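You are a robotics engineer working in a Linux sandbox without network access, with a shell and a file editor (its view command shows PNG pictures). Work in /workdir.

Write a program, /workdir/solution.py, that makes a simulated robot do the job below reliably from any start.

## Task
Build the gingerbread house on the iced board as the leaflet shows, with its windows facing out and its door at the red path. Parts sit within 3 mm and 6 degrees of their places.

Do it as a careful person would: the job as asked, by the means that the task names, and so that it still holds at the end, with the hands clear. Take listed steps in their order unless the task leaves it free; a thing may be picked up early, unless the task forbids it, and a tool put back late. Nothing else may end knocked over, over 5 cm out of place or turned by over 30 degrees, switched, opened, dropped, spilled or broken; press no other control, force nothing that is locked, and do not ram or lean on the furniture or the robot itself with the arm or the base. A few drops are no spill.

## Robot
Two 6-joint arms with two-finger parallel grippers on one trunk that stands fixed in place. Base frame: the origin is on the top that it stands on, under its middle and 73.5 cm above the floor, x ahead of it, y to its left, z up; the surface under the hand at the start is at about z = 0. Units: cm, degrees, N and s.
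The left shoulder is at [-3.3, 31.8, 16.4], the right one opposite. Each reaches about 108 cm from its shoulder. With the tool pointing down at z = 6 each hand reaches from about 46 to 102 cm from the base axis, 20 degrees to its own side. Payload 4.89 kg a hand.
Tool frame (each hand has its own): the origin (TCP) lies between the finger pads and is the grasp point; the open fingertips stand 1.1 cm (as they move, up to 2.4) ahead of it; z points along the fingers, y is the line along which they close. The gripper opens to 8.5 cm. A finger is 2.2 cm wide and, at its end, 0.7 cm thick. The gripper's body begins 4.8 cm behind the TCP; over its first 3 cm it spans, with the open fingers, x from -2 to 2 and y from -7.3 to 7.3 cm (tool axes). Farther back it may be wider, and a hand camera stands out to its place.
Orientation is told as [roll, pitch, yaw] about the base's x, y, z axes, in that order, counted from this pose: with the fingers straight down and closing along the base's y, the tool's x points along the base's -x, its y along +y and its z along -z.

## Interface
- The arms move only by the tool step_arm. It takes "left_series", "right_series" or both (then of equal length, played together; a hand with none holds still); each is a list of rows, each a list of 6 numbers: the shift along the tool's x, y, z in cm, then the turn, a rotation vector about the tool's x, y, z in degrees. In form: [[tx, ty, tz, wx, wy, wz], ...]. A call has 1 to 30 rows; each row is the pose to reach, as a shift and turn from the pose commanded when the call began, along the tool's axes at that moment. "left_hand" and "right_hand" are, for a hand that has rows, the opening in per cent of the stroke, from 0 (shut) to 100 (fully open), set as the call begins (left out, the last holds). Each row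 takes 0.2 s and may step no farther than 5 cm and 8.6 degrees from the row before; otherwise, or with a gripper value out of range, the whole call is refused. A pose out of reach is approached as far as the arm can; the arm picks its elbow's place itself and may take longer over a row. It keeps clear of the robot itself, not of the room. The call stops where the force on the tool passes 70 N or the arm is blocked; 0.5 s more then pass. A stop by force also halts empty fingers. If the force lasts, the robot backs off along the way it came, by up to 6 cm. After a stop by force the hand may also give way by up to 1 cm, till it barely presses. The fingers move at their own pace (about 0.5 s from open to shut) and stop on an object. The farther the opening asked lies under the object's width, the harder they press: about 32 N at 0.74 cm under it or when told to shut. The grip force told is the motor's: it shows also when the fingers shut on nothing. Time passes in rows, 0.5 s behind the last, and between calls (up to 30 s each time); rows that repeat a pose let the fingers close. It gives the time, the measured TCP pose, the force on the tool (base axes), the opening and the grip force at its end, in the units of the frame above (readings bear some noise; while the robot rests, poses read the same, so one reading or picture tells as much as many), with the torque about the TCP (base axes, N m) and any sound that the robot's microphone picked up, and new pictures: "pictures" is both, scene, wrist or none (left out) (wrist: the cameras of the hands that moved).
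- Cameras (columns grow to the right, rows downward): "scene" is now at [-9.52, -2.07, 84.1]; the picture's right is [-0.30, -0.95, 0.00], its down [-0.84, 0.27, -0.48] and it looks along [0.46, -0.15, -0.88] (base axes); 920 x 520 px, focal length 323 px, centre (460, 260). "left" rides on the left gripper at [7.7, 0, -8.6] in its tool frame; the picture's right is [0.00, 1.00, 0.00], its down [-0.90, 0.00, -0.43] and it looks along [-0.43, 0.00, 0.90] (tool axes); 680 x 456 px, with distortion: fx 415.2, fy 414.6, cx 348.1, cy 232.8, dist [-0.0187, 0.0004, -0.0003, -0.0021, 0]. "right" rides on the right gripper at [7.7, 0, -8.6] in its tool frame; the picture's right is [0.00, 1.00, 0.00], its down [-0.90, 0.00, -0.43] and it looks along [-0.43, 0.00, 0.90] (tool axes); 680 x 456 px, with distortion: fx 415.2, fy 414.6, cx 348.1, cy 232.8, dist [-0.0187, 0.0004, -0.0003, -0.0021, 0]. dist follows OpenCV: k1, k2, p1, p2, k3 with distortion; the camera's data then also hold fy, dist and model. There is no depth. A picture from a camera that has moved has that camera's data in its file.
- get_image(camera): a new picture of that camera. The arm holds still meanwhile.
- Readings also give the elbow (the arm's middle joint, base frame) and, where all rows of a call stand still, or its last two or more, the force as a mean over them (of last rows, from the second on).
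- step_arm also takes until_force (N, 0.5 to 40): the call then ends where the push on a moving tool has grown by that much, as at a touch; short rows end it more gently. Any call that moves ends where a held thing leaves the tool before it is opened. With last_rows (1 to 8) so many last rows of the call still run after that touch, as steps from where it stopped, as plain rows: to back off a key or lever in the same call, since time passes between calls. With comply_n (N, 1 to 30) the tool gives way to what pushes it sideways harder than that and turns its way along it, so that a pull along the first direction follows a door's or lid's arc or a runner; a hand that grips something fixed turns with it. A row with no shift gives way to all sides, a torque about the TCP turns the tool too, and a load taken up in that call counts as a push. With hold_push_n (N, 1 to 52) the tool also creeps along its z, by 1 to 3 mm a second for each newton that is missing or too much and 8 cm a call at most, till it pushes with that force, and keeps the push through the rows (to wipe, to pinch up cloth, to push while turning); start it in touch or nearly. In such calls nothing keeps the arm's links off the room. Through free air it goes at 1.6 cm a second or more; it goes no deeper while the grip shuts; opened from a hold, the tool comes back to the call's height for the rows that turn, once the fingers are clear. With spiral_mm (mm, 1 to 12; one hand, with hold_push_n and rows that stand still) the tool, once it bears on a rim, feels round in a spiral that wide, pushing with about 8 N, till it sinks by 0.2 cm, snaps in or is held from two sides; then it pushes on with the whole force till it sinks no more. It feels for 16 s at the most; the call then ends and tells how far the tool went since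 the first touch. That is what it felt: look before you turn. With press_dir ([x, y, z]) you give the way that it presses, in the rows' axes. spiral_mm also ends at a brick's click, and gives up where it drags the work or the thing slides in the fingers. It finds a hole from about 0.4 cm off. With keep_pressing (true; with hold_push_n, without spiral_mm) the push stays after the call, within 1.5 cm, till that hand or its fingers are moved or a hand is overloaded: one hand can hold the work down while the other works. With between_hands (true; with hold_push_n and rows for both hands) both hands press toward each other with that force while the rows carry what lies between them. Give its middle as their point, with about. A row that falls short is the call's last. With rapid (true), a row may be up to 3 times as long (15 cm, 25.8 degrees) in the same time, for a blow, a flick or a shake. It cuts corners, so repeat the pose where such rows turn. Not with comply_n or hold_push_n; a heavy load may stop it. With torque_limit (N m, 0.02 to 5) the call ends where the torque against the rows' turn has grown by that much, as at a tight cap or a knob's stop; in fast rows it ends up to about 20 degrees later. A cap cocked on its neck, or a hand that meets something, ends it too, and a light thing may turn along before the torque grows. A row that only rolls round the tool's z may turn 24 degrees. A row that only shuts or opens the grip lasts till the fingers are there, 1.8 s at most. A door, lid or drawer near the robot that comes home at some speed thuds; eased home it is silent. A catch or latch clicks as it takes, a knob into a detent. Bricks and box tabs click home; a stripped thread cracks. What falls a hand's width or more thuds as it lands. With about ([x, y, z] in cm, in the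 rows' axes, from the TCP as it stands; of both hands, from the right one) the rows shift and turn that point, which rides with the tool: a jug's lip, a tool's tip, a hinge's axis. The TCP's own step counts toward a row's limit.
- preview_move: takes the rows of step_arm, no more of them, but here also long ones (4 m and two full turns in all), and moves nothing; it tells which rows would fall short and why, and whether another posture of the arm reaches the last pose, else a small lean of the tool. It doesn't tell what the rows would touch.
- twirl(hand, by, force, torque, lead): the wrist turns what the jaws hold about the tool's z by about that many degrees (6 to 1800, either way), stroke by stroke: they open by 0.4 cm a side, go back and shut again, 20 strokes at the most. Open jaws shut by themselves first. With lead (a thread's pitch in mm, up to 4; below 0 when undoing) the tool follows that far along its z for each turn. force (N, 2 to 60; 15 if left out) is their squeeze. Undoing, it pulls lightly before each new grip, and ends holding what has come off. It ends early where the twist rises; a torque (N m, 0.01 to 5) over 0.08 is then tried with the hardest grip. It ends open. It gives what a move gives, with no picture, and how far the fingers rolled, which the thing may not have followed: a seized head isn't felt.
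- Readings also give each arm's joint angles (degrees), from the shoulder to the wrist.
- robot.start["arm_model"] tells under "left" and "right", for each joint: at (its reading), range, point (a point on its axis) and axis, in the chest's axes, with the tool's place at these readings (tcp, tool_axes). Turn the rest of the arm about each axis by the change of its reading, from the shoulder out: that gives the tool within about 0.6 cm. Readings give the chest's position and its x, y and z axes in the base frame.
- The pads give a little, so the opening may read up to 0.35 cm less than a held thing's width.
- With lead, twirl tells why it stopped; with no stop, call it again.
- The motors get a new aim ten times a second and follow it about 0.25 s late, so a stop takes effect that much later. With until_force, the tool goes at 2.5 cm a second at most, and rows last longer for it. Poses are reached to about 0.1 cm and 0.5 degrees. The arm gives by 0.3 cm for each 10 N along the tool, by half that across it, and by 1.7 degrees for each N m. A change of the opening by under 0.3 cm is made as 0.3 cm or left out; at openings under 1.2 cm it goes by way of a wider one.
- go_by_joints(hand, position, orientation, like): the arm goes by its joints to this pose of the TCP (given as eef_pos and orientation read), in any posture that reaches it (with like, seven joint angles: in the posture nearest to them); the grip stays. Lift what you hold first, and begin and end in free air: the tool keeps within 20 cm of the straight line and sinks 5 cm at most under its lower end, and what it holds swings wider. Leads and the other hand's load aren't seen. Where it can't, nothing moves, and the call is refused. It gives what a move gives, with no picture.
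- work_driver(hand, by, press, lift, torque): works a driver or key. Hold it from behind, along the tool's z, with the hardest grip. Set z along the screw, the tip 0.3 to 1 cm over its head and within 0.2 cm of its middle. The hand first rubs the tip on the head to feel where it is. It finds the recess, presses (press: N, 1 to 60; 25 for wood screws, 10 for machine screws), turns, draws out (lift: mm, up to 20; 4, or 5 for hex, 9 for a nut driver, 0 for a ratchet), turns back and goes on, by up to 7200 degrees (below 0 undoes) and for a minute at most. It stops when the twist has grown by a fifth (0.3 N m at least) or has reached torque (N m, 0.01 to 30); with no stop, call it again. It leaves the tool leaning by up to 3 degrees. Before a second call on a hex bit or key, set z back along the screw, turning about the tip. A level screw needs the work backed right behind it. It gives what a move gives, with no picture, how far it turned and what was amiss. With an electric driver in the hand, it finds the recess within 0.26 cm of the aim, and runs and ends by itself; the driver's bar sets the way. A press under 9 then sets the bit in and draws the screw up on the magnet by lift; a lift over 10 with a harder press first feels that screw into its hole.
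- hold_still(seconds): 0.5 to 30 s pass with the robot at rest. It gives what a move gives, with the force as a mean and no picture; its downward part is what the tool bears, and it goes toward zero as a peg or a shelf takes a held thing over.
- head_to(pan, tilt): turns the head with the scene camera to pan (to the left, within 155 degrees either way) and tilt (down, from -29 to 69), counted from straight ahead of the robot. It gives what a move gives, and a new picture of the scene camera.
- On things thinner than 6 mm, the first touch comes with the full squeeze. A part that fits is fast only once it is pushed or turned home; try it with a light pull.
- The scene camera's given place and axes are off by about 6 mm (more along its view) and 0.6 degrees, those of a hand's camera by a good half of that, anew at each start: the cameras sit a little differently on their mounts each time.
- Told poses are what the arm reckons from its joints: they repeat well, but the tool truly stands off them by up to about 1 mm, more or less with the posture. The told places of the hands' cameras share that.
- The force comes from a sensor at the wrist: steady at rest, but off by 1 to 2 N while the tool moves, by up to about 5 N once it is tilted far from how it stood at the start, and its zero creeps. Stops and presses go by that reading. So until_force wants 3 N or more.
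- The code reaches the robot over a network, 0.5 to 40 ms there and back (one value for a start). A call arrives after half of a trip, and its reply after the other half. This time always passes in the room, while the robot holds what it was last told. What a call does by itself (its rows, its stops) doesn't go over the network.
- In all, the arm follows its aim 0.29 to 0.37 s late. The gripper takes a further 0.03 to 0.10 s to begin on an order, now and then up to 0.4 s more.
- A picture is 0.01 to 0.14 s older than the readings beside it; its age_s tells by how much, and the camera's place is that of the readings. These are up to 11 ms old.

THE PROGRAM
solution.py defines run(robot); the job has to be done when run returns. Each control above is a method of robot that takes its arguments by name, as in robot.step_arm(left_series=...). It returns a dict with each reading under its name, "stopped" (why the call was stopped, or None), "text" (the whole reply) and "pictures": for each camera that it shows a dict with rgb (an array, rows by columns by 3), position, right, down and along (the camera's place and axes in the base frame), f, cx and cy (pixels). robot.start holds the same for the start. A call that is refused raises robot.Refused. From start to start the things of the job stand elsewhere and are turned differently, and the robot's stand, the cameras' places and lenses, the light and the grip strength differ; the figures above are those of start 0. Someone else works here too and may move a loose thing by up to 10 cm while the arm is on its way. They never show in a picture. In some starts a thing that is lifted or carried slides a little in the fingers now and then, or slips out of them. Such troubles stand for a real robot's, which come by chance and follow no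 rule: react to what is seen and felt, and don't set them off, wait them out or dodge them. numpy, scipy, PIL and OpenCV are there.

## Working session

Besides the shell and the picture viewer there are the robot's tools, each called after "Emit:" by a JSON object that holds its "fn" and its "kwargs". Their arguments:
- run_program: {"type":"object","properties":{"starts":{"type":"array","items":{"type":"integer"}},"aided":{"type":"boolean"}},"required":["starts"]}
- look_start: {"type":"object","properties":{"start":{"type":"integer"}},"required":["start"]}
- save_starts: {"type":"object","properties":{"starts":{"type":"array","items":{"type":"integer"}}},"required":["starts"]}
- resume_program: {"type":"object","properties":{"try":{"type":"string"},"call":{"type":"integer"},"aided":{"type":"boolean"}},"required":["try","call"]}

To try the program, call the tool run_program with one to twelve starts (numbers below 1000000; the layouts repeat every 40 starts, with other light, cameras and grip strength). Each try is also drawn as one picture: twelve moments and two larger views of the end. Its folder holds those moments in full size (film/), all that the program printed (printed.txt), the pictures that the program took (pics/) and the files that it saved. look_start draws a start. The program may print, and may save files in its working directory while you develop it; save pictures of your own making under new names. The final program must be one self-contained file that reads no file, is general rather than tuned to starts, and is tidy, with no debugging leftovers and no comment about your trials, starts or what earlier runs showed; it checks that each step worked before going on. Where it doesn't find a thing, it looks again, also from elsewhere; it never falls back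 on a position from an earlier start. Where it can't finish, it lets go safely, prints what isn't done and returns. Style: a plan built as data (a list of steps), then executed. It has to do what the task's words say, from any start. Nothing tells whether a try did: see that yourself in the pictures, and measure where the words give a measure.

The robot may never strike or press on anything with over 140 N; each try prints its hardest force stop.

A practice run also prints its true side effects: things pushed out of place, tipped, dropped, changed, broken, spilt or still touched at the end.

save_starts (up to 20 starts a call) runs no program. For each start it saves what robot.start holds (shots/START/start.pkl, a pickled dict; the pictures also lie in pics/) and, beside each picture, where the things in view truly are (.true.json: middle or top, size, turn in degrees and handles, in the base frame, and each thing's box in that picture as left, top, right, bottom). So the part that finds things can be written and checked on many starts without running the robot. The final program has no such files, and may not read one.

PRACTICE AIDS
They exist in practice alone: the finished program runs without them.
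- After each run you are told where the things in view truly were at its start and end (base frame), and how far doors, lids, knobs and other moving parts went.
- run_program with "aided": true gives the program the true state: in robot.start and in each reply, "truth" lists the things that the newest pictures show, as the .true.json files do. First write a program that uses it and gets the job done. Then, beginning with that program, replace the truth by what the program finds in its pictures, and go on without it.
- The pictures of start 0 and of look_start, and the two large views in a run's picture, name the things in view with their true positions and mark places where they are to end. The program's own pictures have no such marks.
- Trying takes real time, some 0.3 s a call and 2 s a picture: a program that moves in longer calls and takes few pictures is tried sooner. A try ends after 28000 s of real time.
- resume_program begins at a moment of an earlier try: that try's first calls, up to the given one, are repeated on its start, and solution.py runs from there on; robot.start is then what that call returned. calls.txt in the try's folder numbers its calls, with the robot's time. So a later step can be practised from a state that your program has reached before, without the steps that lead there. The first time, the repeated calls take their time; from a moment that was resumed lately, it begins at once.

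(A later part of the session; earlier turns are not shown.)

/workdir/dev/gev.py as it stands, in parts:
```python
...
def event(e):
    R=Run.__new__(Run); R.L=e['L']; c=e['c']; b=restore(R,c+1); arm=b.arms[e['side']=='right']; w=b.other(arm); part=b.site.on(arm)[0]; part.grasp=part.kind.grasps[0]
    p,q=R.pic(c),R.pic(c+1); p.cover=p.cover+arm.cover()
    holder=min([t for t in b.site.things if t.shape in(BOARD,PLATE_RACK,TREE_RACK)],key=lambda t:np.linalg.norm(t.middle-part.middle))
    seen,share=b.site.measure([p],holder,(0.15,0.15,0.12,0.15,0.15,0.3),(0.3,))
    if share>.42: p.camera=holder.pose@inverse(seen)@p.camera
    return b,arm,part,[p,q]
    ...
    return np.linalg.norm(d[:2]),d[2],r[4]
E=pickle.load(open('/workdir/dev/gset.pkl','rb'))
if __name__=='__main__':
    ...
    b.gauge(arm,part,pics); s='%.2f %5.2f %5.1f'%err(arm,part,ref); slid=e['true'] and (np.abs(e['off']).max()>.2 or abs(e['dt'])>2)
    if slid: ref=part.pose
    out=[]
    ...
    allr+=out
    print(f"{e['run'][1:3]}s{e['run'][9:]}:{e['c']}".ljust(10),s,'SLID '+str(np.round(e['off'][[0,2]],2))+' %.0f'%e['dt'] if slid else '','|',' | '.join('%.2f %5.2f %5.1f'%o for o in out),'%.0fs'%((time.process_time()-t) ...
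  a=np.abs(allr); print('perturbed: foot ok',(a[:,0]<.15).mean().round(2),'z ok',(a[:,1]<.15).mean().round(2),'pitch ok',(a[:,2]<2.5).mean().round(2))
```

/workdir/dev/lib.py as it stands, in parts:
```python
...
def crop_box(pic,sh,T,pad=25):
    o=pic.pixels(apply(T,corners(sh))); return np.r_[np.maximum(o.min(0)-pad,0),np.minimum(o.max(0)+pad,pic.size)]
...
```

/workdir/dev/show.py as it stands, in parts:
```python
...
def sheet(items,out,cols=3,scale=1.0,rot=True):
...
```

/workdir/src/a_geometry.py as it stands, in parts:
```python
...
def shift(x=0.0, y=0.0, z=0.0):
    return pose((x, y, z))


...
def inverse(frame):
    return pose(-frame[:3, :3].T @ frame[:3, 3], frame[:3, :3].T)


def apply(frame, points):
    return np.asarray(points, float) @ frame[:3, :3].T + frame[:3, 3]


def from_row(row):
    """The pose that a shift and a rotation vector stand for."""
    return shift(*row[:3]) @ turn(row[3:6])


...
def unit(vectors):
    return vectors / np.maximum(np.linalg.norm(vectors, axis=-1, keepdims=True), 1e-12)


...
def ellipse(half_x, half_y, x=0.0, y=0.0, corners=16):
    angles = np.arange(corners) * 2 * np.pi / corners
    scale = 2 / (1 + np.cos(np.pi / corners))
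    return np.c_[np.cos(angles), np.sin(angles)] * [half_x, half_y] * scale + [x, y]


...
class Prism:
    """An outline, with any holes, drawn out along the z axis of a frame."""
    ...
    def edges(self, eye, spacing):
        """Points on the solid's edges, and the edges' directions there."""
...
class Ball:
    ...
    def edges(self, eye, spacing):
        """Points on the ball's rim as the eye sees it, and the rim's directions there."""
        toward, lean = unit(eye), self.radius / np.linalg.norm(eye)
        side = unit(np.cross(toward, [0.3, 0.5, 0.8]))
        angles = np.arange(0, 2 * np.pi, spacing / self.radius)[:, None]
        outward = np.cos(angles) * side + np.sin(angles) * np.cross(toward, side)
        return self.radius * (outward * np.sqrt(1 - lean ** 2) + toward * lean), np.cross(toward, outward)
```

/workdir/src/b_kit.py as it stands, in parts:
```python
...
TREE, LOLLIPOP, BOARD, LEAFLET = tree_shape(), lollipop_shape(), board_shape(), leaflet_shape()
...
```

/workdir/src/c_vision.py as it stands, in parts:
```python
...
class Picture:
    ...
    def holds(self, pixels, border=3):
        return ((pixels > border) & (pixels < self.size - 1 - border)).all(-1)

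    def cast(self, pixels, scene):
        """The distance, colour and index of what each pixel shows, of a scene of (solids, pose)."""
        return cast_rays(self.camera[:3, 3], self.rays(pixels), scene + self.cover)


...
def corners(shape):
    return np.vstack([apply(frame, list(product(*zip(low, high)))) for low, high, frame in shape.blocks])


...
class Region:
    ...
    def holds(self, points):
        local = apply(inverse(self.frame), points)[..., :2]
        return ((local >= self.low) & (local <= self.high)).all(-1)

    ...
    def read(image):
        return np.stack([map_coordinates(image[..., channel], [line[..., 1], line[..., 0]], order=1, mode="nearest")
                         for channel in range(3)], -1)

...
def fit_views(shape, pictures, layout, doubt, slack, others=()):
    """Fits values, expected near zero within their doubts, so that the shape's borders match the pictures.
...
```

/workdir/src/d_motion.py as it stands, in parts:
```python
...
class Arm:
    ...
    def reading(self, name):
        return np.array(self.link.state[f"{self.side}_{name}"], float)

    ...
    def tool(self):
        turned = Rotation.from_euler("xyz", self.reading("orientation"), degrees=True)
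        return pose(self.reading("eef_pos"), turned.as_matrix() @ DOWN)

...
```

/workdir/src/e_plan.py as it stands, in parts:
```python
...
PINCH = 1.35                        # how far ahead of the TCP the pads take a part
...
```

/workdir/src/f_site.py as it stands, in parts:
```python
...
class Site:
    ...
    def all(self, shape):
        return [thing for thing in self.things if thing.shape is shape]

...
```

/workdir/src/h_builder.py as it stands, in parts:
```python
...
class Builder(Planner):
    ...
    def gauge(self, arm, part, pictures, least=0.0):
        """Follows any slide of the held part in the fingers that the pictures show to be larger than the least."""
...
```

```bash
cd /workdir && cat > dev/ng.py <<'EOF'
def borders(picture, shape, place, others, outline=False):
    eye = picture.camera[:3, 3]
    spacing = 5 * np.linalg.norm(apply(place, shape.spot) - eye) / picture.lens[0, 0]
    points, along = [], []
    for solid in shape.solids:
        if solid.sharp:
            spots, ways = solid.edges(apply(inverse(place @ solid.frame), eye), spacing)
            points.append(apply(solid.frame, spots))
            along.append(ways @ solid.frame[:3, :3].T)
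    points, along = np.vstack(points), np.vstack(along)
    pixels = picture.pixels(apply(place, points))
    normals = unit(picture.pixels(apply(place, points + 0.01 * along)) - pixels)[:, ::-1] * [1, -1]
    scene = [(shape.solids, place), *others]
    keep = picture.holds(pixels, 6)
    keep[keep] = (picture.cast(pixels[keep], scene)[0]
                  > np.linalg.norm(apply(place, points[keep]) - eye, axis=1) - 0.03)
    points, pixels, normals = points[keep], pixels[keep], normals[keep]
    probes = pixels + np.array([-2.2, -0.2, 0.2, 2.2])[:, None, None] * normals
    _, colours, owners = picture.cast(probes.reshape(-1, 2), scene)
    far_a, a, b, far_b = np.where(outline & (owners != 0) & (colours >= 0), 0, colours).reshape(4, -1)
    keep = (a != b) & (a == far_a) & (b == far_b) & (np.minimum(a, b) >= 0)
    return points[keep], pixels[keep], normals[keep], a[keep], b[keep]

SC=np.array([0.3,0.1,0.1]); G0=0.25
def ridges(picture):
    tone = (picture.tone / SC).astype(np.float32)
    across, down = (cv2.Sobel(tone, -1, *order, scale=1 / 8) for order in ((1, 0), (0, 1)))
    tensor = np.dstack([(across ** 2).sum(2), 2 * (across * down).sum(2), (down ** 2).sum(2)])
    return tensor / np.maximum(cv2.dilate(tensor[..., 0] + tensor[..., 2], np.ones((5, 5))), G0 ** 2)[..., None]

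def slid(rows, points):
    """Points in the pinch's frame after each slide (x, z, pitch)."""
    c, s = np.cos(np.radians(rows[:, 2:])), np.sin(np.radians(rows[:, 2:]))
    x, y, z = points.T
    return np.stack([c * x + s * z + rows[:, :1], y + 0 * c, c * z - s * x + rows[:, 1:2]], -1)

def fit_held(shape, pictures, place, pinch, doubt, thinned, others):
    rest = np.diag([1, 1 - thinned, 1, 1]) @ inverse(pinch) @ place
    maps = [ridges(p) for p in pictures]
    def marks(row):
        at = pinch @ from_row([row[0], 0, row[1], 0, row[2], 0]) @ rest
        out = []
        for picture in pictures:
            points, _, normals, _, _ = borders(picture, shape, at, others, True)
            out.append((apply(rest, points), np.c_[normals[:, 0] ** 2, normals.prod(1), normals[:, 1] ** 2]))
        return out
    def worth(rows, found, blur):
        total = 0
        for picture, image, (points, weights) in zip(pictures, maps, found):
            if len(points):
                pixels = picture.pixels(apply(pinch, slid(rows, points))).astype(np.float32)
                total = total + ((cv2.remap(cv2.GaussianBlur(image, (0, 0), blur), pixels, None, cv2.INTER_LINEAR) * weights).sum(2) - BASE).sum(1)
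        return total
    def grid(row, steps, counts):
        return row + np.array(list(product(*(np.arange(-n, n + 1) * step for step, n in zip(steps, counts)))))
    def refine(row):
        found = marks(row)
        for scale, blur in ((1, 1.0), (0.4, 0.6)):
            rows = grid(row, np.array([0.04, 0.04, 0.7]) * scale, (3, 3, 3))
            w = worth(rows, found, blur); row = rows[w.argmax()]
        found = marks(row)
        return row, worth(row[None], found, 0.6)[0], sum(len(p) for p, _ in found)
    stay = refine(np.zeros(3))
    rows = grid(np.zeros(3), (0.1, 0.1, 1.7), (12, 15, 7))
    w = worth(rows, marks(np.zeros(3)), 1.5); cands = []
    for _ in range(5):
        row = rows[w.argmax()]; cands.append(refine(row)); w[(np.abs(rows - row) < (0.25, 0.25, 4)).all(1)] = -1e9
    best = max(cands, key=lambda c: c[1])
    DBG.append((stay, best))
    row, mark, count = best if best[1] > stay[1] + MARGIN else stay
    return np.array([row[0], 0, row[1], 0, row[2], 0]), mark / max(count, 1) + BASE + 0.2
BASE=0.3; MARGIN=3; DBG=[]
EOF
sed -i 's#^E=pickle.load#if os.environ.get("NG"): exec(open("/workdir/dev/"+os.environ["NG"]).read())\nE=pickle.load#' dev/gev.py
sed -i "s#,'%.0fs'%((time.process_time()-t)/(N+1)),flush=True)#,'%.0fs'%((time.process_time()-t)/(N+1)),*(['%.0f/%d %.0f'%(d[0][1],d[0][2],d[1][1]) for d in DBG[-N-1:]] if 'DBG' in globals() else []),flush=True)#" dev/gev.py
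(NG=ng.py python dev/gev.py lolli 3 > /tmp/o1 2>&1 &) ; NG=ng.py python dev/gev.py tree 3 2; cat /tmp/o1
```

```text
Traceback (most recent call last):
  File "/workdir/dev/gev.py", line 27, in <module>
    part.put(P); b.gauge(arm,part,pics); out.append(err(arm,part,ref))
                 ~~~~~~~^^^^^^^^^^^^^^^
  File "/workdir/src/h_builder.py", line 224, in gauge
    row, share = fit_held(part.shape, pictures, part.pose, pinch, doubt, 0.045 / grip.width, self.site.scene(part))
                 ~~~~~~~~^^^^^^^^^^^^^^^^^^^^^^^^^^^^^^^^^^^^^^^^^^^^^^^^^^^^^^^^^^^^^^^^^^^^^^^^^^^^^^^^^^^^^^^^^^
  File "<string>", line 63, in fit_held
  File "<string>", line 60, in refine
  File "<string>", line 51, in worth
TypeError: 'numpy.bool' object is not callable
```

```bash
cd /workdir && sed -i 's/slid=e/was=e/; s/if slid:/if was:/; s/if slid else/if was else/' dev/gev.py
(NG=ng.py python dev/gev.py lolli 3 > /tmp/o1 2>&1 &) ; NG=ng.py python dev/gev.py tree 3 2; sleep 5; cat /tmp/o1
```

```text
21s1:214   0.08  0.08  -1.8  | 0.17  0.08  -5.1 | 0.09  0.09  -2.0 | 0.10  0.07   0.5 1s 5/35 6 4/35 5 -1/22 5 -2/34 6
22s0:260   0.06  0.04  -1.8  | 0.06  0.04  -1.8 | 0.07  0.05  -2.0 | 0.05  0.04  -1.8 0s 5/32 5 0/32 5 -2/31 5 -2/34 5
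22s13:203  0.16  0.08  -0.3  | 0.21  0.13  -5.3 | 0.15  0.07  -0.1 | 0.15  0.07  -0.2 1s 5/35 5 3/36 5 -0/35 5 -3/31 5
22s13:292  0.03  0.09   1.8  | 0.03  0.08   1.9 | 0.02  0.09   1.7 | 0.02  0.08   1.8 1s 6/36 6 2/36 6 -3/32 6 -2/28 6
22s13:374  0.09  0.14   1.7  | 0.08  0.15   1.5 | 0.09  0.16   1.4 | 0.09  0.16   1.5 1s 7/38 7 3/39 7 -4/36 6 -3/35 6
22s13:468  0.24  0.12  -0.8  | 0.27  0.12  -5.1 | 0.05  0.20   0.1 | 0.26  0.09  -0.8 1s 5/37 5 3/38 5 3/38 5 -1/32 5
22s13:554  0.06  0.08   0.3  | 0.07  0.08   0.2 | 0.07  0.07   0.3 | 0.07  0.08   0.2 1s 5/32 5 -2/26 5 0/32 5 -1/25 5
22s13:641  0.01  0.14   0.4  | 0.00  0.16   0.2 | 0.02  0.12   0.7 | 0.01  0.13   0.5 1s 8/44 7 -2/38 8 -3/41 7 -0/33 8
22s13:727  0.15  0.14   1.7  | 0.27  0.18   5.1 | 0.14  0.13   1.6 | 0.13  0.15   1.5 0s 5/35 5 2/38 5 -3/33 5 -2/33 5
22s13:812  0.08 -0.15  -0.1 SLID [-0.05  0.27] 2 | 0.68  0.05   8.1 | 0.15 -0.04  -1.5 | 0.17 -0.04  -1.8 1s 2/35 4 1/31 3 -2/36 4 -1/30 4
22s13:898  0.22  0.08  -1.4  | 0.22  0.06  -1.3 | 0.24  0.09  -1.7 | 0.23  0.08  -1.5 1s 5/38 5 2/38 5 1/38 5 -3/31 5
22s13:984  0.19  0.14   0.8  | 0.17  0.11  -1.7 | 0.20  0.13   1.0 | 0.19  0.13   0.9 1s 3/29 3 -1/32 3 -4/26 3 -3/31 3
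22s3:201   0.12  0.02   2.1  | 0.12  0.02   2.2 | 0.11  0.02   2.1 | 0.11  0.02   2.2 1s 7/39 7 3/40 7 -3/37 7 -1/37 7
22s6:202   0.06 -0.10  -0.0 SLID [-0.05  0.17] 3 | 0.02  0.00   2.9 | 0.01  0.01   2.7 | 0.03 -0.01   3.2 0s 4/32 5 1/32 5 -2/31 5 0/28 5
22s6:281   1.15  0.29  -4.0  | 0.53  0.04  -8.0 | 0.09  0.49   1.5 | 0.54  0.91  10.9 0s -2/23 2 -1/17 2 0/27 2 2/35 -1
22s8:257   0.20  0.10   2.4  | 0.35  0.18   5.1 | 0.20  0.10   2.4 | 0.20  0.09   2.5 0s 4/17 4 2/18 4 1/17 4 0/16 4
perturbed: foot ok 0.58 z ok 0.83 pitch ok 0.77
21s1:266   0.06  0.10  -0.8 SLID [-0.07 -0.09] 3 | 0.00 -0.02  -4.2 | 0.01 -0.03  -3.8 | 0.00 -0.03  -4.9 1s 16/101 17 12/105 17 -5/101 18 10/103 18
22s0:319   0.24  0.04   2.9  | 0.36  0.08   6.5 | 0.29  0.07   5.2 | 0.31  0.08   5.6 1s 18/125 20 20/125 20 2/125 21 2/126 22
22s3:266   0.02  0.02  -1.4  | 0.02  0.00   1.1 | 0.05  0.02  -1.3 | 0.03  0.01  -1.0 1s 19/99 20 15/99 20 1/97 19 2/83 19
22s3:344   0.05  0.01   2.9  | 0.08 -0.00   3.9 | 0.08  0.03   4.4 | 0.07  0.00   3.5 1s 26/126 26 20/126 26 4/126 26 -1/126 26
22s6:311   0.03  0.06  -1.3  | 0.35  0.08   5.1 | 0.07  0.07  -0.8 | 0.02  0.06  -1.4 1s 14/80 14 11/73 14 1/73 13 -1/80 13
22s6:393   0.19  0.08  -2.9  | 0.25  0.06  -5.1 | 0.20  0.04  -2.9 | 0.18  0.02  -1.7 1s 20/92 21 19/92 20 16/91 20 6/87 20
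22s8:330   0.15 -0.05  -2.2 SLID [-0.15  0.26] 7 | 0.13 -0.01  -3.1 | 0.14 -0.02  -3.5 | 0.24 -0.02  -6.8 1s 15/107 17 13/109 17 1/108 17 -4/109 17
perturbed: foot ok 0.62 z ok 1.0 pitch ok 0.29
```

```bash
cd /workdir && python - <<'EOF'
s=open('dev/ng.py').read()
s=s.replace("""    far_a, a, b, far_b = np.where(outline & (owners != 0) & (colours >= 0), 0, colours).reshape(4, -1)
    keep = (a != b) & (a == far_a) & (b == far_b) & (np.minimum(a, b) >= 0)
""","""    far_a, a, b, far_b = colours.reshape(4, -1)
    keep = (a != b) & (a == far_a) & (b == far_b) & (np.minimum(a, b) >= 0)
    if outline:
        own = (owners == 0).reshape(4, -1)
        keep |= (own[1] != own[2]) & (own[0] == own[1]) & (own[2] == own[3])
""")
s+="""
LOLLIPOP.solids[1].sharp=True
"""
open('dev/ng.py','w').write(s)
EOF
cat > dev/gsee.py <<'EOF'
import sys; __name__='x'
exec(open('/workdir/dev/gev.py').read())
ims=[]
for e in [e for e in E if sys.argv[1] in e['name']][slice(*map(int,sys.argv[2].split(':')))]:
    b,arm,part,pics=event(e)
    if len(sys.argv)>3: b.gauge(arm,part,pics)
    for p in pics:
        box=crop_box(p,part.shape,part.pose,14); s=min(560/(box[2:]-box[:2]).max(),8)
        im=cv2.resize(np.clip(p.rgb*1.3,0,255).astype('u1'),None,fx=s,fy=s,interpolation=cv2.INTER_CUBIC)
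        px=borders(p,part.shape,part.pose,b.site.scene(part),True)[1]
        for q in px: cv2.circle(im,tuple(np.rint((q+.5)*s-.5).astype(int)),1,(0,255,255),-1)
        ims.append((f"{e['run'][9:]} {e['c']} n{len(px)}",im[int(box[1]*s):int(box[3]*s),int(box[0]*s):int(box[2]*s)]))
sheet(ims,'/tmp/a.png',4,1,False)
EOF
NG=ng.py python dev/gsee.py lolli 1:5
```

```text
(no output)
```

View /tmp/a.png

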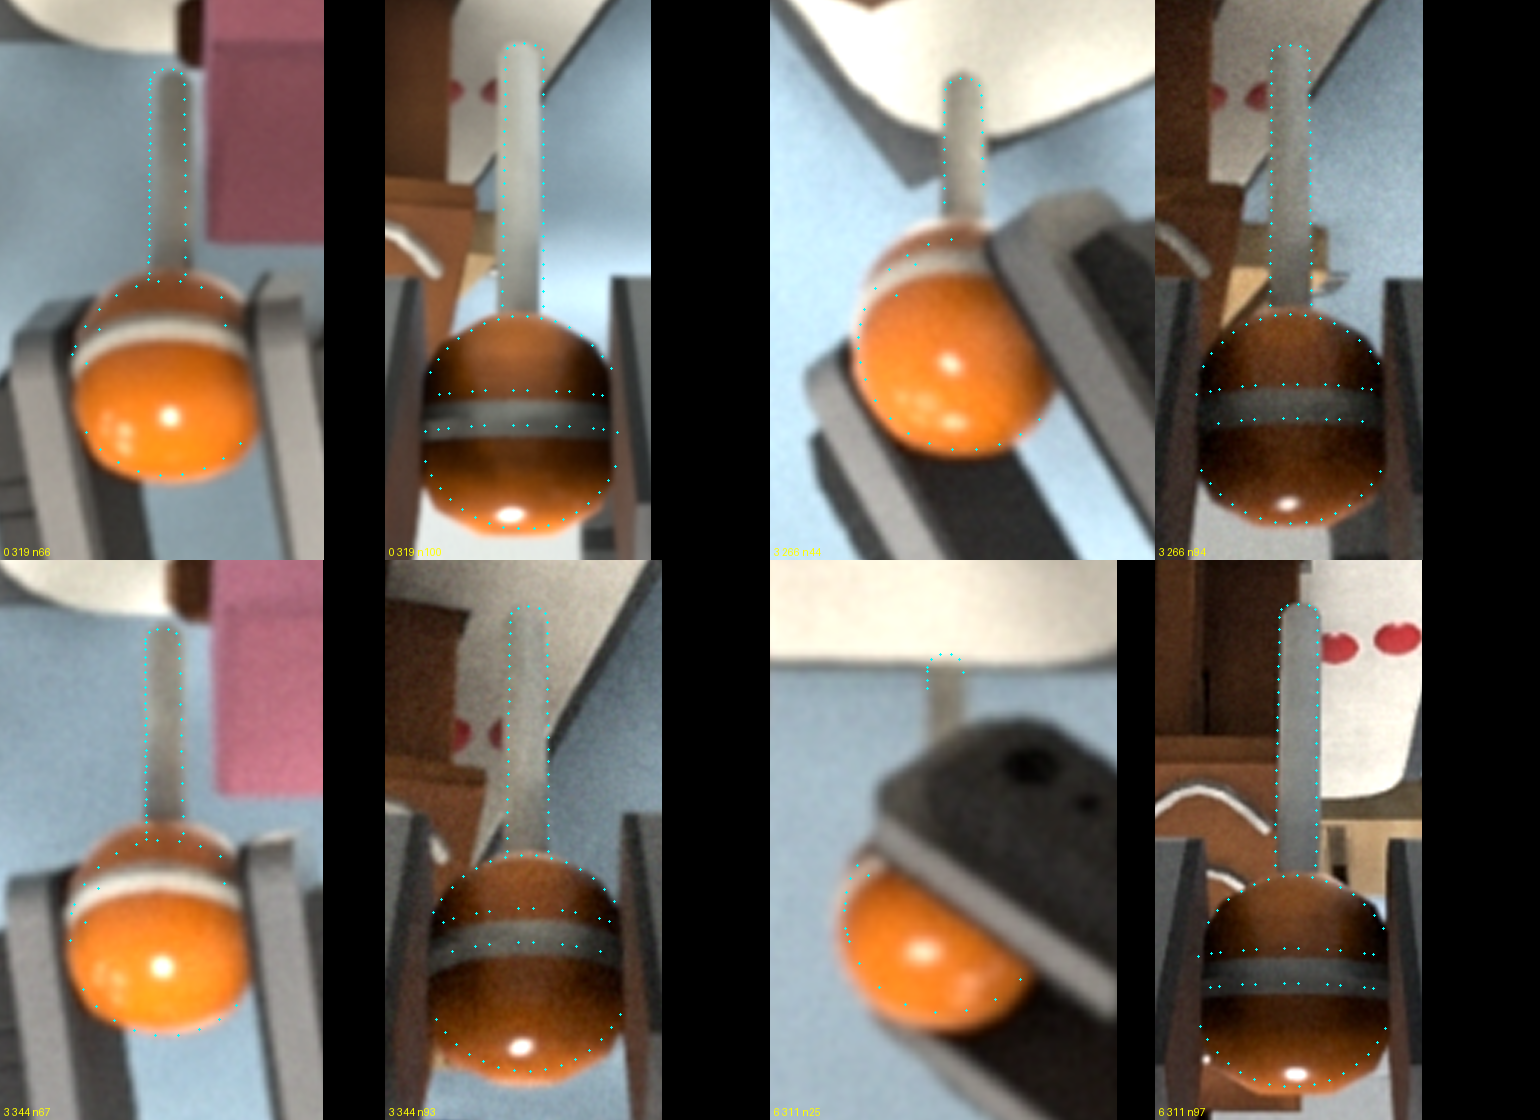

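```bash
cd /workdir && python - <<'EOF'
s=open('dev/ng.py').read()
s=s.replace("LOLLIPOP.solids[1].sharp=True","""LOLLIPOP.solids[:2]=[Ball("orange", 1.16), Prism("white", [ellipse(1.16, 1.16)], -0.15, 0.19, sharp=bool(int(os.environ.get('BAND',0))))]""")
open('dev/ng.py','w').write(s)
EOF
(NG=ng.py python dev/gev.py lolli 3 > /tmp/o1 2>&1; BAND=1 NG=ng.py python dev/gev.py lolli 3 >> /tmp/o1 2>&1 ) & NG=ng.py python dev/gev.py tree 3 2; wait; cat /tmp/o1
```

```text
21s1:214   0.09  0.06   0.7  | 0.07  0.02   1.2 | 0.08  0.04   1.0 | 0.07  0.05   0.9 1s 10/51 10 5/50 9 0/38 10 -3/48 9
22s0:260   0.05  0.00  -1.4  | 0.06  0.01  -1.5 | 0.00  0.02   1.3 | 0.01  0.02   1.2 1s 8/52 8 2/47 8 -3/49 9 -4/53 9
22s13:203  0.14  0.08  -0.1  | 0.15  0.10  -0.5 | 0.02  0.10   0.7 | 0.01  0.10   0.6 1s 9/52 9 3/57 9 -3/55 8 -5/50 9
22s13:292  0.03  0.08   1.8  | 0.03  0.08   1.9 | 0.03  0.07   2.0 | 0.05  0.08   2.1 1s 11/58 11 4/56 11 -2/54 11 -2/53 11
22s13:374  0.06  0.14   1.4  | 0.07  0.14   1.5 | 0.07  0.14   1.6 | 0.07  0.14   1.5 1s 10/53 10 -0/50 10 -5/54 9 -2/51 10
22s13:468  0.08  0.09   0.7  | 0.06  0.10   0.8 | 0.08  0.10   0.7 | 0.07  0.10   0.8 0s 9/51 9 2/51 9 4/50 9 -3/44 9
22s13:554  0.07  0.07   0.3  | 0.09  0.06   0.2 | 0.07  0.06   0.3 | 0.08  0.07   0.2 1s 10/52 9 1/50 9 -0/51 10 -1/56 10
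22s13:641  0.01  0.14   0.4  | 0.02  0.12   0.8 | 0.02  0.12   0.7 | 0.01  0.13   0.5 1s 12/56 11 2/52 11 -2/49 11 1/45 12
22s13:727  0.08  0.12   1.3  | 0.12  0.12   1.5 | 0.09  0.12   1.3 | 0.11  0.12   1.5 0s 7/51 6 1/52 6 -4/50 7 -3/46 6
22s13:812  0.05 -0.20   0.6 SLID [-0.05  0.27] 2 | 0.14 -0.00  -0.1 | 0.01 -0.01  -1.1 | 0.06  0.01  -1.7 1s 5/41 4 1/45 6 -4/48 6 -1/62 4
22s13:898  0.22  0.08  -1.4  | 0.20  0.10  -1.7 | 0.28  0.10  -2.2 | 0.21  0.07  -1.2 1s 6/48 6 2/50 6 1/49 5 -5/46 6
22s13:984  0.22  0.12   0.7  | 0.26  0.15   1.1 | 0.25  0.15   1.0 | 0.26  0.15   1.1 1s 6/47 6 -2/55 6 -4/45 6 -8/49 6
22s3:201   0.12 -0.01   2.4  | 0.12 -0.01   2.5 | 0.11  0.00   2.3 | 0.12 -0.01   2.5 1s 11/55 11 6/60 11 -3/51 11 -1/51 11
22s6:202   0.01 -0.10   2.7 SLID [-0.05  0.17] 3 | 0.02 -0.01   0.6 | 0.01 -0.02   1.0 | 0.00 -0.02   0.9 1s 8/52 8 1/40 8 -1/48 9 0/32 9
22s6:281   0.09  0.10  -0.6  | 0.89  0.06 -10.9 | 0.02  0.37   1.4 | 0.52  0.91  10.7 1s 2/38 3 0/29 3 2/48 2 2/41 3
22s8:257   0.20  0.10   2.4  | 0.35  0.18   5.1 | 0.20  0.10   2.4 | 0.20  0.09   2.5 0s 6/21 6 3/22 6 3/27 6 2/22 6
perturbed: foot ok 0.77 z ok 0.92 pitch ok 0.94
21s1:266   0.11  0.10   2.4 SLID [-0.07 -0.09] 3 | 0.03 -0.01  -0.5 | 0.01  0.00   0.0 | 0.01 -0.01  -0.2 1s 21/115 22 12/118 22 -3/115 21 15/108 22
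22s0:319   0.19  0.03   2.9  | 0.33  0.05   5.3 | 0.29  0.04   4.8 | 0.24  0.04   4.1 1s 24/140 25 25/137 25 -0/142 26 -0/137 27
22s3:266   0.02 -0.02   1.1  | 0.01 -0.03   1.1 | 0.00 -0.03   1.4 | 0.01 -0.02   1.3 1s 20/112 20 8/114 20 1/107 20 2/92 20
22s3:344   0.04  0.01   2.9  | 0.08  0.02   4.0 | 0.08  0.02   4.1 | 0.08  0.02   4.2 1s 32/136 32 15/136 32 5/139 32 -1/136 32
22s6:311   0.04  0.04   2.4  | 0.26  0.07   5.1 | 0.16  0.05   4.7 | 0.06  0.05   1.8 1s 13/87 12 12/81 13 -0/83 11 1/86 13
22s6:393   0.18  0.05  -0.1  | 0.19  0.05  -0.8 | 0.18  0.05  -0.6 | 0.20  0.05  -1.7 1s 22/99 22 18/103 23 15/102 22 6/98 22
22s8:330   0.14 -0.06  -0.3 SLID [-0.15  0.26] 7 | 0.03  0.00  -0.5 | 0.04 -0.00  -0.7 | 0.03  0.00  -0.6 1s 19/112 19 16/107 19 5/116 19 -6/119 19
perturbed: foot ok 0.62 z ok 1.0 pitch ok 0.62
21s1:266   0.08  0.09   1.4 SLID [-0.07 -0.09] 3 | 0.01 -0.00   0.1 | 0.01 -0.00   0.0 | 0.00  0.00  -0.2 1s 27/142 27 11/147 28 -7/149 28 9/133 28
22s0:319   0.21  0.04   2.9  | 0.36  0.04   5.1 | 0.27  0.04   3.8 | 0.25  0.04   3.9 1s 27/165 27 27/163 27 3/167 29 3/163 30
22s3:266   0.00 -0.00   1.4  | 0.02  0.00   1.1 | 0.01 -0.01   1.1 | 0.01 -0.01   1.2 1s 24/138 23 12/132 24 4/137 23 4/117 23
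22s3:344   0.05  0.03   2.9  | 0.06  0.03   3.2 | 0.04  0.02   2.8 | 0.06  0.02   3.2 1s 35/155 35 13/148 35 2/165 36 -3/149 36
22s6:311   0.07  0.07   0.6  | 0.17  0.08   1.1 | 0.15  0.07   1.0 | 0.10  0.09   0.2 1s 18/112 19 11/103 19 1/109 18 2/112 18
22s6:393   0.20  0.05  -1.5  | 0.18  0.04  -1.4 | 0.20  0.05  -1.8 | 0.18  0.05  -1.8 1s 26/131 26 21/130 26 13/128 26 6/126 26
22s8:330   0.40 -0.10  -6.8 SLID [-0.15  0.26] 7 | 0.02 -0.00   0.2 | 0.01  0.00   0.0 | 0.03 -0.00   0.1 1s 18/137 24 16/139 24 0/138 24 -8/143 24
perturbed: foot ok 0.67 z ok 1.0 pitch ok 0.71
```

```bash
cd /workdir && python - <<'EOF'
s=open('dev/gev.py').read()
s=s.replace("    if was: ref=part.pose\n","""    if e['true']:
        cs=corners(part.shape); m=lambda T:apply(T,(cs.min(0)+cs.max(0))/2); tl=lambda T:np.degrees(np.arccos(min(1,abs(T[2,2]))))
        s+=' true-dr %s %.0f true-g %s %.0f'%(np.round(e['true']['centre']-m(ref),2),e['true']['tilt']-tl(ref),np.round(e['true']['centre']-m(part.pose),2),e['true']['tilt']-tl(part.pose))
    ref=part.pose if was or os.environ.get('SELF') else ref
""").replace("""'SLID '+str(np.round(e['off'][[0,2]],2))+' %.0f'%e['dt'] if was else ''""","'SLID' if was else ''")
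open('dev/gev.py','w').write(s)
EOF
(BAND=1 NG=ng.py python dev/gev.py lolli 0 > /tmp/o1 2>&1;  for p in wall gable; do NG=ng.py python dev/gev.py $p 0 2 >> /tmp/o1 2>&1; done ) & for p in roof wafer chimney; do NG=ng.py python dev/gev.py $p 0 2 2>&1; done | grep -v -i "warn\|ret =\|pert\|return\|Error\|File\|Trace\|abs(allr\|\^"; wait; grep -v -i "warn\|ret =\|pert\|return\|Error\|File\|Trace\|abs(allr\|\^" /tmp/o1
```

```text
21s1:130   0.08  0.09  -0.3 true-dr [ 0.03 -0.02  0.06] 0 true-g [ 0.02 -0.09 -0.04] 0  |  3s 72/301 72
22s0:160   0.09  0.11  -1.4 true-dr [0.1  0.   0.01] -0 true-g [ 0.06 -0.08 -0.1 ] -0  |  3s 43/326 42
22s13:143  0.06  0.00   0.3 true-dr [0.02 0.09 0.02] -0 true-g [0.05 0.14 0.02] 0  |  2s 55/354 55
22s15:186  0.60 -0.62   0.3 true-dr [-0.01  0.01  0.03] -0 true-g [-0.49 -0.35  0.65] -0  |  1s -17/253 11
22s3:143   0.03  0.04   2.1 true-dr [-0.05 -0.01  0.17] 1 true-g [-0.05 -0.    0.16] -1  |  2s 54/273 54
22s6:137   0.03  0.08   1.0 true-dr [ 0.01 -0.06  0.03] -0 true-g [-0.01 -0.05 -0.06] 1  |  3s 39/333 39
22s8:173   0.44 -0.44   0.3 true-dr [-0.01  0.06  0.08] -0 true-g [ 0.22 -0.32  0.51] -0  |  2s -4/312 7
21s1:171   0.01  0.06   0.3 true-dr [-0.06 -0.    0.  ] -0 true-g [-0.05 -0.   -0.06] -0  |  1s 65/224 65
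22s13:163  0.04  0.10   0.7 true-dr [0.03 0.04 0.02] 1 true-g [ 0.07  0.04 -0.08] 0  |  1s 70/237 70
22s6:158   0.02 -0.02  -0.0 true-dr [0.   0.02 0.08] -0 true-g [0.02 0.02 0.1 ] -0  |  1s 63/242 63
21s1:193   0.12 -0.09  -1.4 true-dr [-0.02  0.02 -0.07] -0 true-g [0.06 0.02 0.02] -1  |  0s 14/53 14
22s13:183  0.05  0.01  -1.1 true-dr [0.   0.   0.01] -0 true-g [-0.02  0.    0.01] -1  |  1s 14/54 14
22s6:181   0.12 -0.06  -1.1 true-dr [0.04 0.05 0.06] -0 true-g [0.13 0.05 0.12] -1  |  1s 11/53 11
21s1:266   0.08  0.09   1.4 true-dr [ 0.02 -0.03  0.11] 3 true-g [ 0.01 -0.02  0.02] 2 SLID |  2s 27/142 27
22s0:319   0.21  0.04   2.9 true-dr [ 0.02 -0.07  0.01] 2 true-g [-0.   -0.   -0.03] -1  |  1s 27/165 27
22s3:266   0.00 -0.00   1.4 true-dr [-0.03 -0.   -0.  ] 1 true-g [-0.01 -0.07 -0.  ] -0  |  1s 24/138 23
22s3:344   0.05  0.03   2.9 true-dr [0.06 0.01 0.09] 2 true-g [ 0.09 -0.07  0.06] -1  |  1s 35/155 35
22s6:311   0.07  0.07   0.6 true-dr [0.05 0.02 0.12] 1 true-g [0.05 0.06 0.06] 1  |  1s 18/112 19
22s6:393   0.20  0.05  -1.5 true-dr [ 0.   -0.05  0.08] -0 true-g [-0.   -0.17  0.03] -1  |  1s 26/131 26
22s8:330   0.40 -0.10  -6.8 true-dr [0.12 0.28 0.02] 7 true-g [0.09 0.2  0.14] 1 SLID |  1s 18/137 24
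21s1:41    0.02  0.07   0.6 true-dr [ 0.   -0.   -0.05] 1 true-g [ 0.06 -0.   -0.12] 0  |  2s 80/295 80
22s0:43    0.10  0.11  -1.4 true-dr [0.04 0.01 0.03] -0 true-g [ 0.01  0.01 -0.08] -1  |  2s 68/287 68
22s13:38   0.28  0.09  -0.0 true-dr [ 0.01  0.01 -0.05] -0 true-g [ 0.29 -0.01 -0.14] -0  |  1s 28/296 34
22s15:51   0.14 -0.36  -1.0 true-dr [-0.02  0.07 -0.55] -0 true-g [-0.11  0.07 -0.19] -1 SLID |  1s 31/298 50
22s3:37    0.03 -0.51   0.4 true-dr [ 0.04 -0.04 -0.55] -0 true-g [-0.01 -0.04 -0.04] -0 SLID |  2s 40/298 74
22s6:36    0.01  0.17  -0.4 true-dr [ 0.05 -0.02  0.04] -0 true-g [ 0.06 -0.02 -0.12] -0  |  3s 54/308 54
22s8:45    0.04  0.10  -0.7 true-dr [0.1  0.04 0.03] 1 true-g [ 0.03  0.04 -0.06] 0  |  1s 73/254 72
21s1:86    0.03  0.05   0.1 true-dr [-0.02 -0.02  0.03] -0 true-g [-0.02  0.03 -0.02] -0  |  1s 43/272 43
22s0:111   0.10  0.17  -0.6 true-dr [0.   0.11 0.11] -0 true-g [ 0.   -0.05 -0.06] -1  |  1s 20/284 21
22s13:76   0.08  0.08   0.3 true-dr [0.03 0.03 0.08] -0 true-g [ 0.03  0.08 -0.  ] -0  |  1s 37/277 37
22s15:109  0.17  0.09   0.1 true-dr [-0.05  0.19 -0.02] -0 true-g [-0.05  0.03 -0.11] -0  |  1s 41/274 41
22s3:74    0.03  0.09   0.7 true-dr [0.07 0.06 0.06] -0 true-g [ 0.07  0.11 -0.03] -1  |  1s 36/263 36
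22s6:75    0.10  0.02   0.1 true-dr [ 0.08 -0.03  0.04] -0 true-g [0.08 0.09 0.02] -0  |  1s 23/273 23
22s8:91    0.05  0.15   0.7 true-dr [-0.1   0.03  0.12] -0 true-g [-0.1   0.15 -0.03] -1  |  1s 33/216 33
```

```bash
cd /workdir && NG=ng.py python dev/gsee.py roof 6:13:6
```

```text
(no output)
```

View /tmp/a.png

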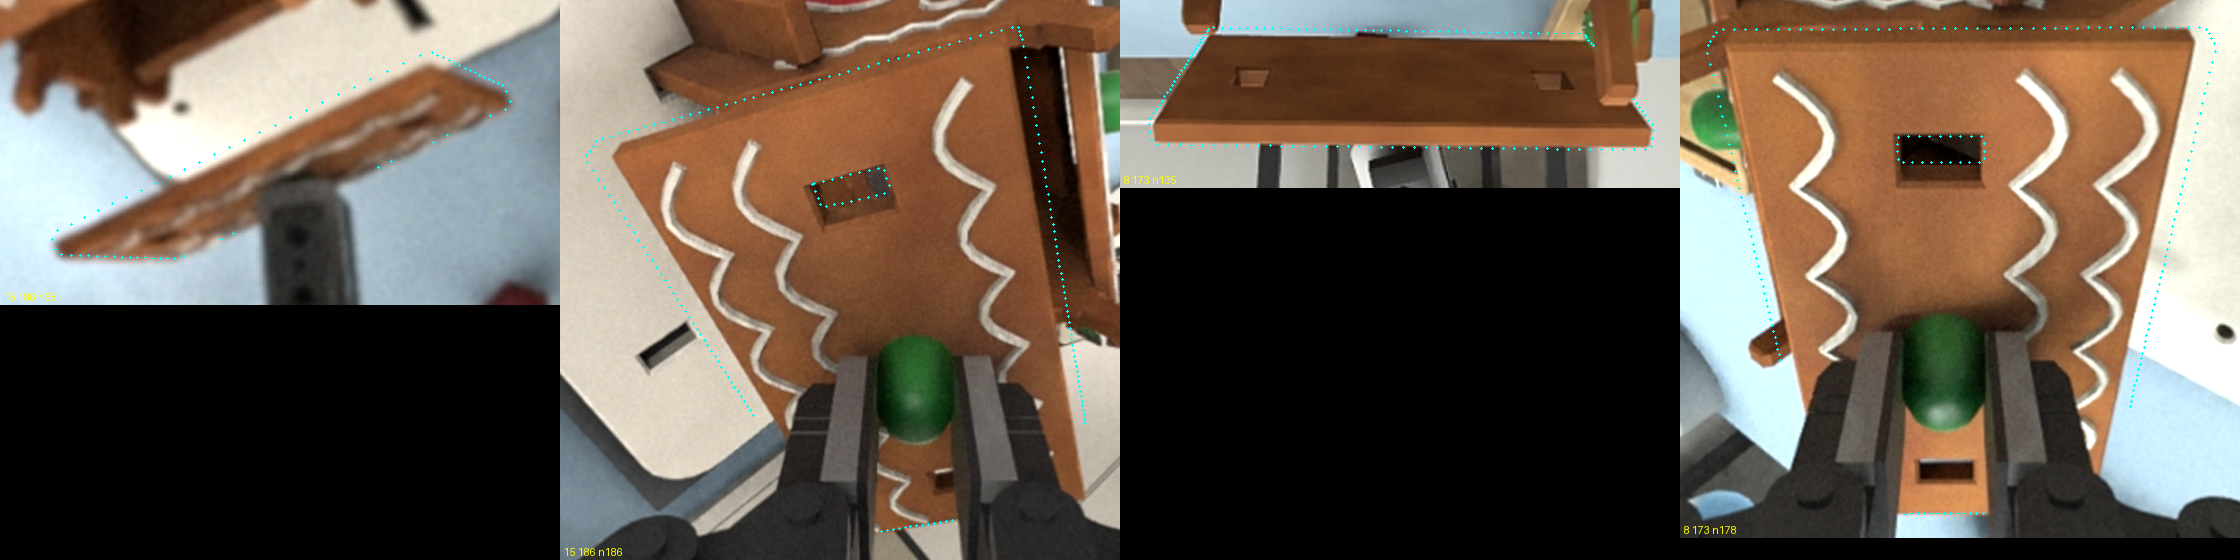

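```bash
cd /workdir && cat > /tmp/t.py <<'EOF'
__name__='x'
exec(open('/workdir/dev/gev.py').read())
for e in E:
    if '13' in e['run'][4:] and 'tree' in e['name']: continue
    if any(k in e['name'] for k in('roof','wafer','chim')) or e['c']%3==0 and 'wall' in e['name']:
        b,arm,part,pics=event(e); pinch=arm.tool@shift(z=PINCH); place=part.pose; g=part.grasp.grip
        def layout(row): return [(pinch@from_row(row[:6])@np.diag([1+row[7],1+row[6],1+row[8],1])@inverse(pinch)@place,p.camera) for p in pics]
        fit=fit_views(part.shape,pics,layout,[.1,.06,.15,2,2,2,.08,.02,.02],.6,b.site.scene(part))
        print(e['name'][-6:],e['run'][4:],'w',arm.width,'f',arm.reading('finger_force'),'ratio %.3f'%(arm.width/g.width-1),fit.values[6:],fit.doubt[6:],round(fit.share,2))
EOF
python /tmp/t.py
```

```text
d roof start1 w 1.64 f 2.8 ratio 0.000 [-0.029 -0.    -0.01 ] [0.002 0.001 0.019] 0.89
d roof start1 w 1.64 f 2.8 ratio 0.000 [-0.026 -0.002 -0.002] [0.009 0.007 0.02 ] 0.82
 wafer start1 w 2.16 f 1.8 ratio -0.018 [-0.016 -0.004 -0.021] [0.004 0.003 0.014] 0.89
himney start1 w 1.92 f 4.4 ratio -0.040 [-0.002 -0.015 -0.02 ] [0.046 0.011 0.012] 0.96
d roof start0 w 1.64 f 3.6 ratio 0.000 [-0.04  -0.009 -0.007] [0.002 0.001 0.019] 0.84
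d roof start0 w 1.64 f 3.5 ratio 0.000 [-0.03  -0.014 -0.007] [0.008 0.002 0.019] 0.82
 wafer start0 w 2.16 f 2.3 ratio -0.018 [-0.012 -0.002 -0.017] [0.004 0.003 0.013] 0.84
himney start0 w 1.92 f 4.7 ratio -0.040 [-0.013 -0.002 -0.013] [0.068 0.018 0.015] 0.94
d wall start13 w 0.54 f 5.4 ratio -0.100 [-0.028 -0.01  -0.01 ] [0.024 0.002 0.004] 0.95
d roof start13 w 1.6 f 3.0 ratio -0.024 [-0.017 -0.009  0.002] [0.002 0.004 0.017] 0.9
 wafer start13 w 2.21 f 1.2 ratio 0.005 [-0.011 -0.003 -0.018] [0.004 0.003 0.015] 0.89
himney start13 w 1.9 f 5.1 ratio -0.050 [ 0.004 -0.023 -0.02 ] [0.061 0.009 0.013] 1.0
d wall start15 w 0.48 f 32.5 ratio -0.200 [-0.08  -0.007 -0.018] [0.024 0.002 0.005] 0.89
d roof start15 w 1.65 f 2.6 ratio 0.006 [-0.027 -0.001 -0.001] [0.003 0.002 0.019] 0.87
d roof start15 w 1.47 f 4.6 ratio -0.104 [-0.104 -0.006 -0.009] [0.004 0.004 0.019] 0.89
d roof start3 w 1.54 f 2.5 ratio -0.061 [-0.1   -0.007 -0.008] [0.003 0.001 0.019] 0.9
d roof start3 w 1.6 f 3.3 ratio -0.024 [-0.034 -0.01  -0.003] [0.003 0.004 0.019] 0.89
 wafer start3 w 2.21 f 1.1 ratio 0.005 [-0.008 -0.003 -0.009] [0.004 0.002 0.012] 0.88
himney start3 w 1.92 f 4.7 ratio -0.040 [-0.028 -0.017 -0.021] [0.039 0.008 0.009] 0.88
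d wall start6 w 0.55 f 7.6 ratio -0.083 [-0.053 -0.006 -0.014] [0.01  0.001 0.003] 0.91
d roof start6 w 1.63 f 3.9 ratio -0.006 [-0.027 -0.001 -0.003] [0.004 0.005 0.02 ] 0.87
d roof start6 w 1.61 f 3.1 ratio -0.018 [-0.027 -0.006 -0.013] [0.001 0.003 0.017] 0.93
 wafer start6 w 2.16 f 3.1 ratio -0.018 [-0.01  -0.001 -0.015] [0.003 0.002 0.013] 0.96
himney start6 w 1.91 f 6.4 ratio -0.045 [-0.005 -0.02  -0.022] [0.05  0.01  0.013] 0.92
d wall start8 w 0.61 f 3.2 ratio 0.017 [-0.103 -0.001 -0.005] [0.026 0.002 0.004] 0.94
d wall start8 w 0.44 f 29.4 ratio -0.267 [-0.26   0.    -0.008] [0.016 0.002 0.005] 0.94
d roof start8 w 1.63 f 2.8 ratio -0.006 [-0.031  0.008 -0.006] [0.005 0.006 0.019] 0.74
d roof start8 w 1.53 f 5.2 ratio -0.067 [-0.079 -0.004 -0.008] [0.002 0.002 0.018] 0.89
 wafer start8 w 2.18 f 2.4 ratio -0.009 [-0.01  -0.006 -0.027] [0.004 0.002 0.013] 0.89
himney start8 w 1.97 f 3.8 ratio -0.015 [ 0.001 -0.004 -0.009] [0.066 0.019 0.018] 1.0
```

```bash
cd /workdir && (for p in wall gable; do python dev/gev.py $p 4 2 ; done > /tmp/o1 2>&1 ) & for p in roof wafer chimney; do python dev/gev.py $p 4 2 2>&1; done | sed -e 's/true-dr.*true-g//' ; wait; sed -e 's/true-dr.*true-g//' /tmp/o1
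```

```text
21s1:130   0.01  0.05   0.2  [ 0.03 -0.03  0.02] -1  | 0.01  0.06   0.2 | 0.49  0.56   0.3 | 0.11  0.23  -0.1 | 0.48  0.56   0.3 0s
22s0:160   0.15  0.07   0.1  [-0.03 -0.07 -0.07] 0  | 0.13  0.07   0.1 | 0.25  0.24   0.1 | 0.26  0.97  -8.0 | 0.24  0.23   0.1 0s
22s13:143  0.06 -0.02  -0.2  [0.05 0.14 0.04] -0  | 0.07 -0.02  -0.1 | 0.11  0.01  -0.1 | 0.29  0.08  -0.0 | 0.22  0.06  -0.4 0s
22s15:186  0.04  0.12   0.7  [ 0.02  0.05 -0.08] -2  | 0.03  0.12   0.7 | 0.25  0.66   0.4 | 0.13  0.43  -0.0 | 0.15  0.51   0.3 0s
22s3:143   0.04  0.09   2.4  [-0.03 -0.    0.11] -1  | 0.04  0.09   2.4 | 0.11  0.34   3.5 | 0.09  0.18   2.8 | 0.10  0.24   2.9 0s
22s6:137   0.05  0.05   0.4  [ 0.   -0.02 -0.03] 1  | 0.05  0.05   0.4 | 0.12  0.11   0.4 | 0.18  0.12   0.4 | 0.32  0.15   0.4 0s
22s8:173   0.11  0.04   0.1  [-0.09  0.12  0.03] 1  | 0.11  0.04   0.1 | 0.38  0.40   0.1 | 0.34  0.22   0.1 | 0.20  0.24   0.0 1s
perturbed: foot ok 0.5 z ok 0.43 pitch ok 0.86
21s1:171   0.00  0.05  -0.1  [-0.06 -0.   -0.05] -0  | 0.00  0.08  -0.4 | 0.00  0.10  -0.5 | 0.00  0.05   0.1 | 0.00  0.10  -0.5 0s
22s13:163  0.01  0.10  -0.5  [ 0.05  0.04 -0.08] 0  | 0.01  0.10  -0.5 | 0.01  0.11  -0.5 | 0.01  0.11  -0.5 | 0.01  0.11  -0.5 0s
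22s6:158   0.01 -0.01  -0.0  [0.01 0.02 0.09] -0  | 0.01 -0.01   0.0 | 0.01 -0.01   0.0 | 0.01 -0.00   0.1 | 0.01 -0.00   0.0 0s
perturbed: foot ok 1.0 z ok 1.0 pitch ok 1.0
21s1:193   0.05  0.00  -0.8  [ 0.    0.02 -0.07] -1  | 0.05 -0.01  -0.8 | 0.05 -0.00  -0.7 | 0.17  0.00   3.0 | 0.05 -0.00  -0.7 0s
22s13:183  0.03  0.05  -0.9  [-0.01  0.   -0.04] -1  | 0.04  0.05  -0.9 | 0.03  0.05  -0.9 | 0.03  0.06  -0.9 | 0.03  0.05  -0.9 0s
22s6:181   0.08  0.01  -0.8  [0.1  0.05 0.04] -1  | 0.13  0.02   2.7 | 0.08  0.01  -0.8 | 0.08  0.02  -0.8 | 0.07  0.03  -0.9 0s
perturbed: foot ok 0.92 z ok 1.0 pitch ok 0.83
21s1:41    0.01  0.04   0.5  [ 0.02 -0.   -0.09] 1  | 0.01  0.04   0.4 | 0.02  0.04   0.5 | 0.02  0.04   0.5 | 0.02  0.04   0.5 0s
22s0:43    0.00  0.08  -0.4  [ 0.05  0.01 -0.05] -0  | 0.01  0.08  -0.4 | 0.00  0.09  -0.3 | 0.12  0.15  -1.5 | 0.00  0.09  -0.3 0s
22s13:38   0.01  0.04   0.1  [-0.    0.01 -0.09] -0  | 0.02  0.04   0.1 | 0.01  0.04   0.1 | 0.03  0.04   0.1 | 0.01  0.05   0.1 0s
22s15:51   0.01 -0.39  -0.3  [-0.02  0.07 -0.16] -0 SLID | 0.00 -0.00   0.0 | 0.01 -0.01  -0.1 | 0.02 -0.01  -0.2 | 0.00 -0.02  -0.0 0s
22s3:37    0.04 -0.55   0.2  [-0.01 -0.04  0.  ] -0 SLID | 0.00 -0.00   0.0 | 0.00  0.00   0.0 | 0.00 -0.00  -0.0 | 0.00 -0.00  -0.0 0s
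22s6:36    0.04  0.17  -0.4  [ 0.11 -0.02 -0.13] -0  | 0.03  0.17  -0.5 | 0.04  0.17  -0.3 | 0.05  0.18  -0.3 | 0.04  0.17  -0.4 0s
22s8:45    0.04  0.08  -0.5  [ 0.03  0.04 -0.04] 1  | 0.04  0.08  -0.5 | 0.05  0.08  -0.5 | 0.04  0.08  -0.5 | 0.04  0.08  -0.5 0s
perturbed: foot ok 1.0 z ok 0.86 pitch ok 1.0
21s1:86    0.01  0.07   0.2  [-0.02  0.01 -0.04] -0  | 0.02  0.07   0.1 | 0.00  0.08   0.3 | 0.01  0.07   0.2 | 0.00  0.08   0.3 0s
22s0:111   0.18  0.10  -0.4  [ 0.   -0.11  0.  ] -0  | 0.17  0.05  -0.6 | 0.18  0.11  -0.4 | 0.18  0.10  -0.4 | 0.18  0.11  -0.4 0s
22s13:76   0.07  0.10   0.4  [ 0.03  0.06 -0.02] -0  | 0.07  0.11   0.4 | 0.07  0.10   0.4 | 0.07  0.10   0.4 | 0.06  0.11   0.3 0s
22s15:109  0.17  0.08  -0.3  [-0.05 -0.01 -0.1 ] -0  | 0.17  0.08  -0.2 | 0.17  0.08  -0.3 | 0.17  0.08  -0.3 | 0.17  0.08  -0.3 0s
22s3:74    0.05  0.03  -0.2  [ 0.07 -0.01  0.03] -0  | 0.06  0.04  -0.2 | 0.06  0.08  -0.2 | 0.05  0.05  -0.3 | 0.06  0.07  -0.2 0s
22s6:75    0.04  0.00   0.1  [0.08 0.02 0.04] -0  | 0.02  0.06  -0.1 | 0.02  0.02   0.2 | 0.01  0.03   0.3 | 0.03  0.02   0.2 0s
22s8:91    0.01  0.16   0.3  [-0.1   0.07 -0.04] -0  | 0.01  0.16   0.4 | 0.01  0.17   0.3 | 0.01  0.17   0.4 | 0.01  0.17   0.3 0s
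perturbed: foot ok 0.71 z ok 0.86 pitch ok 1.0
```

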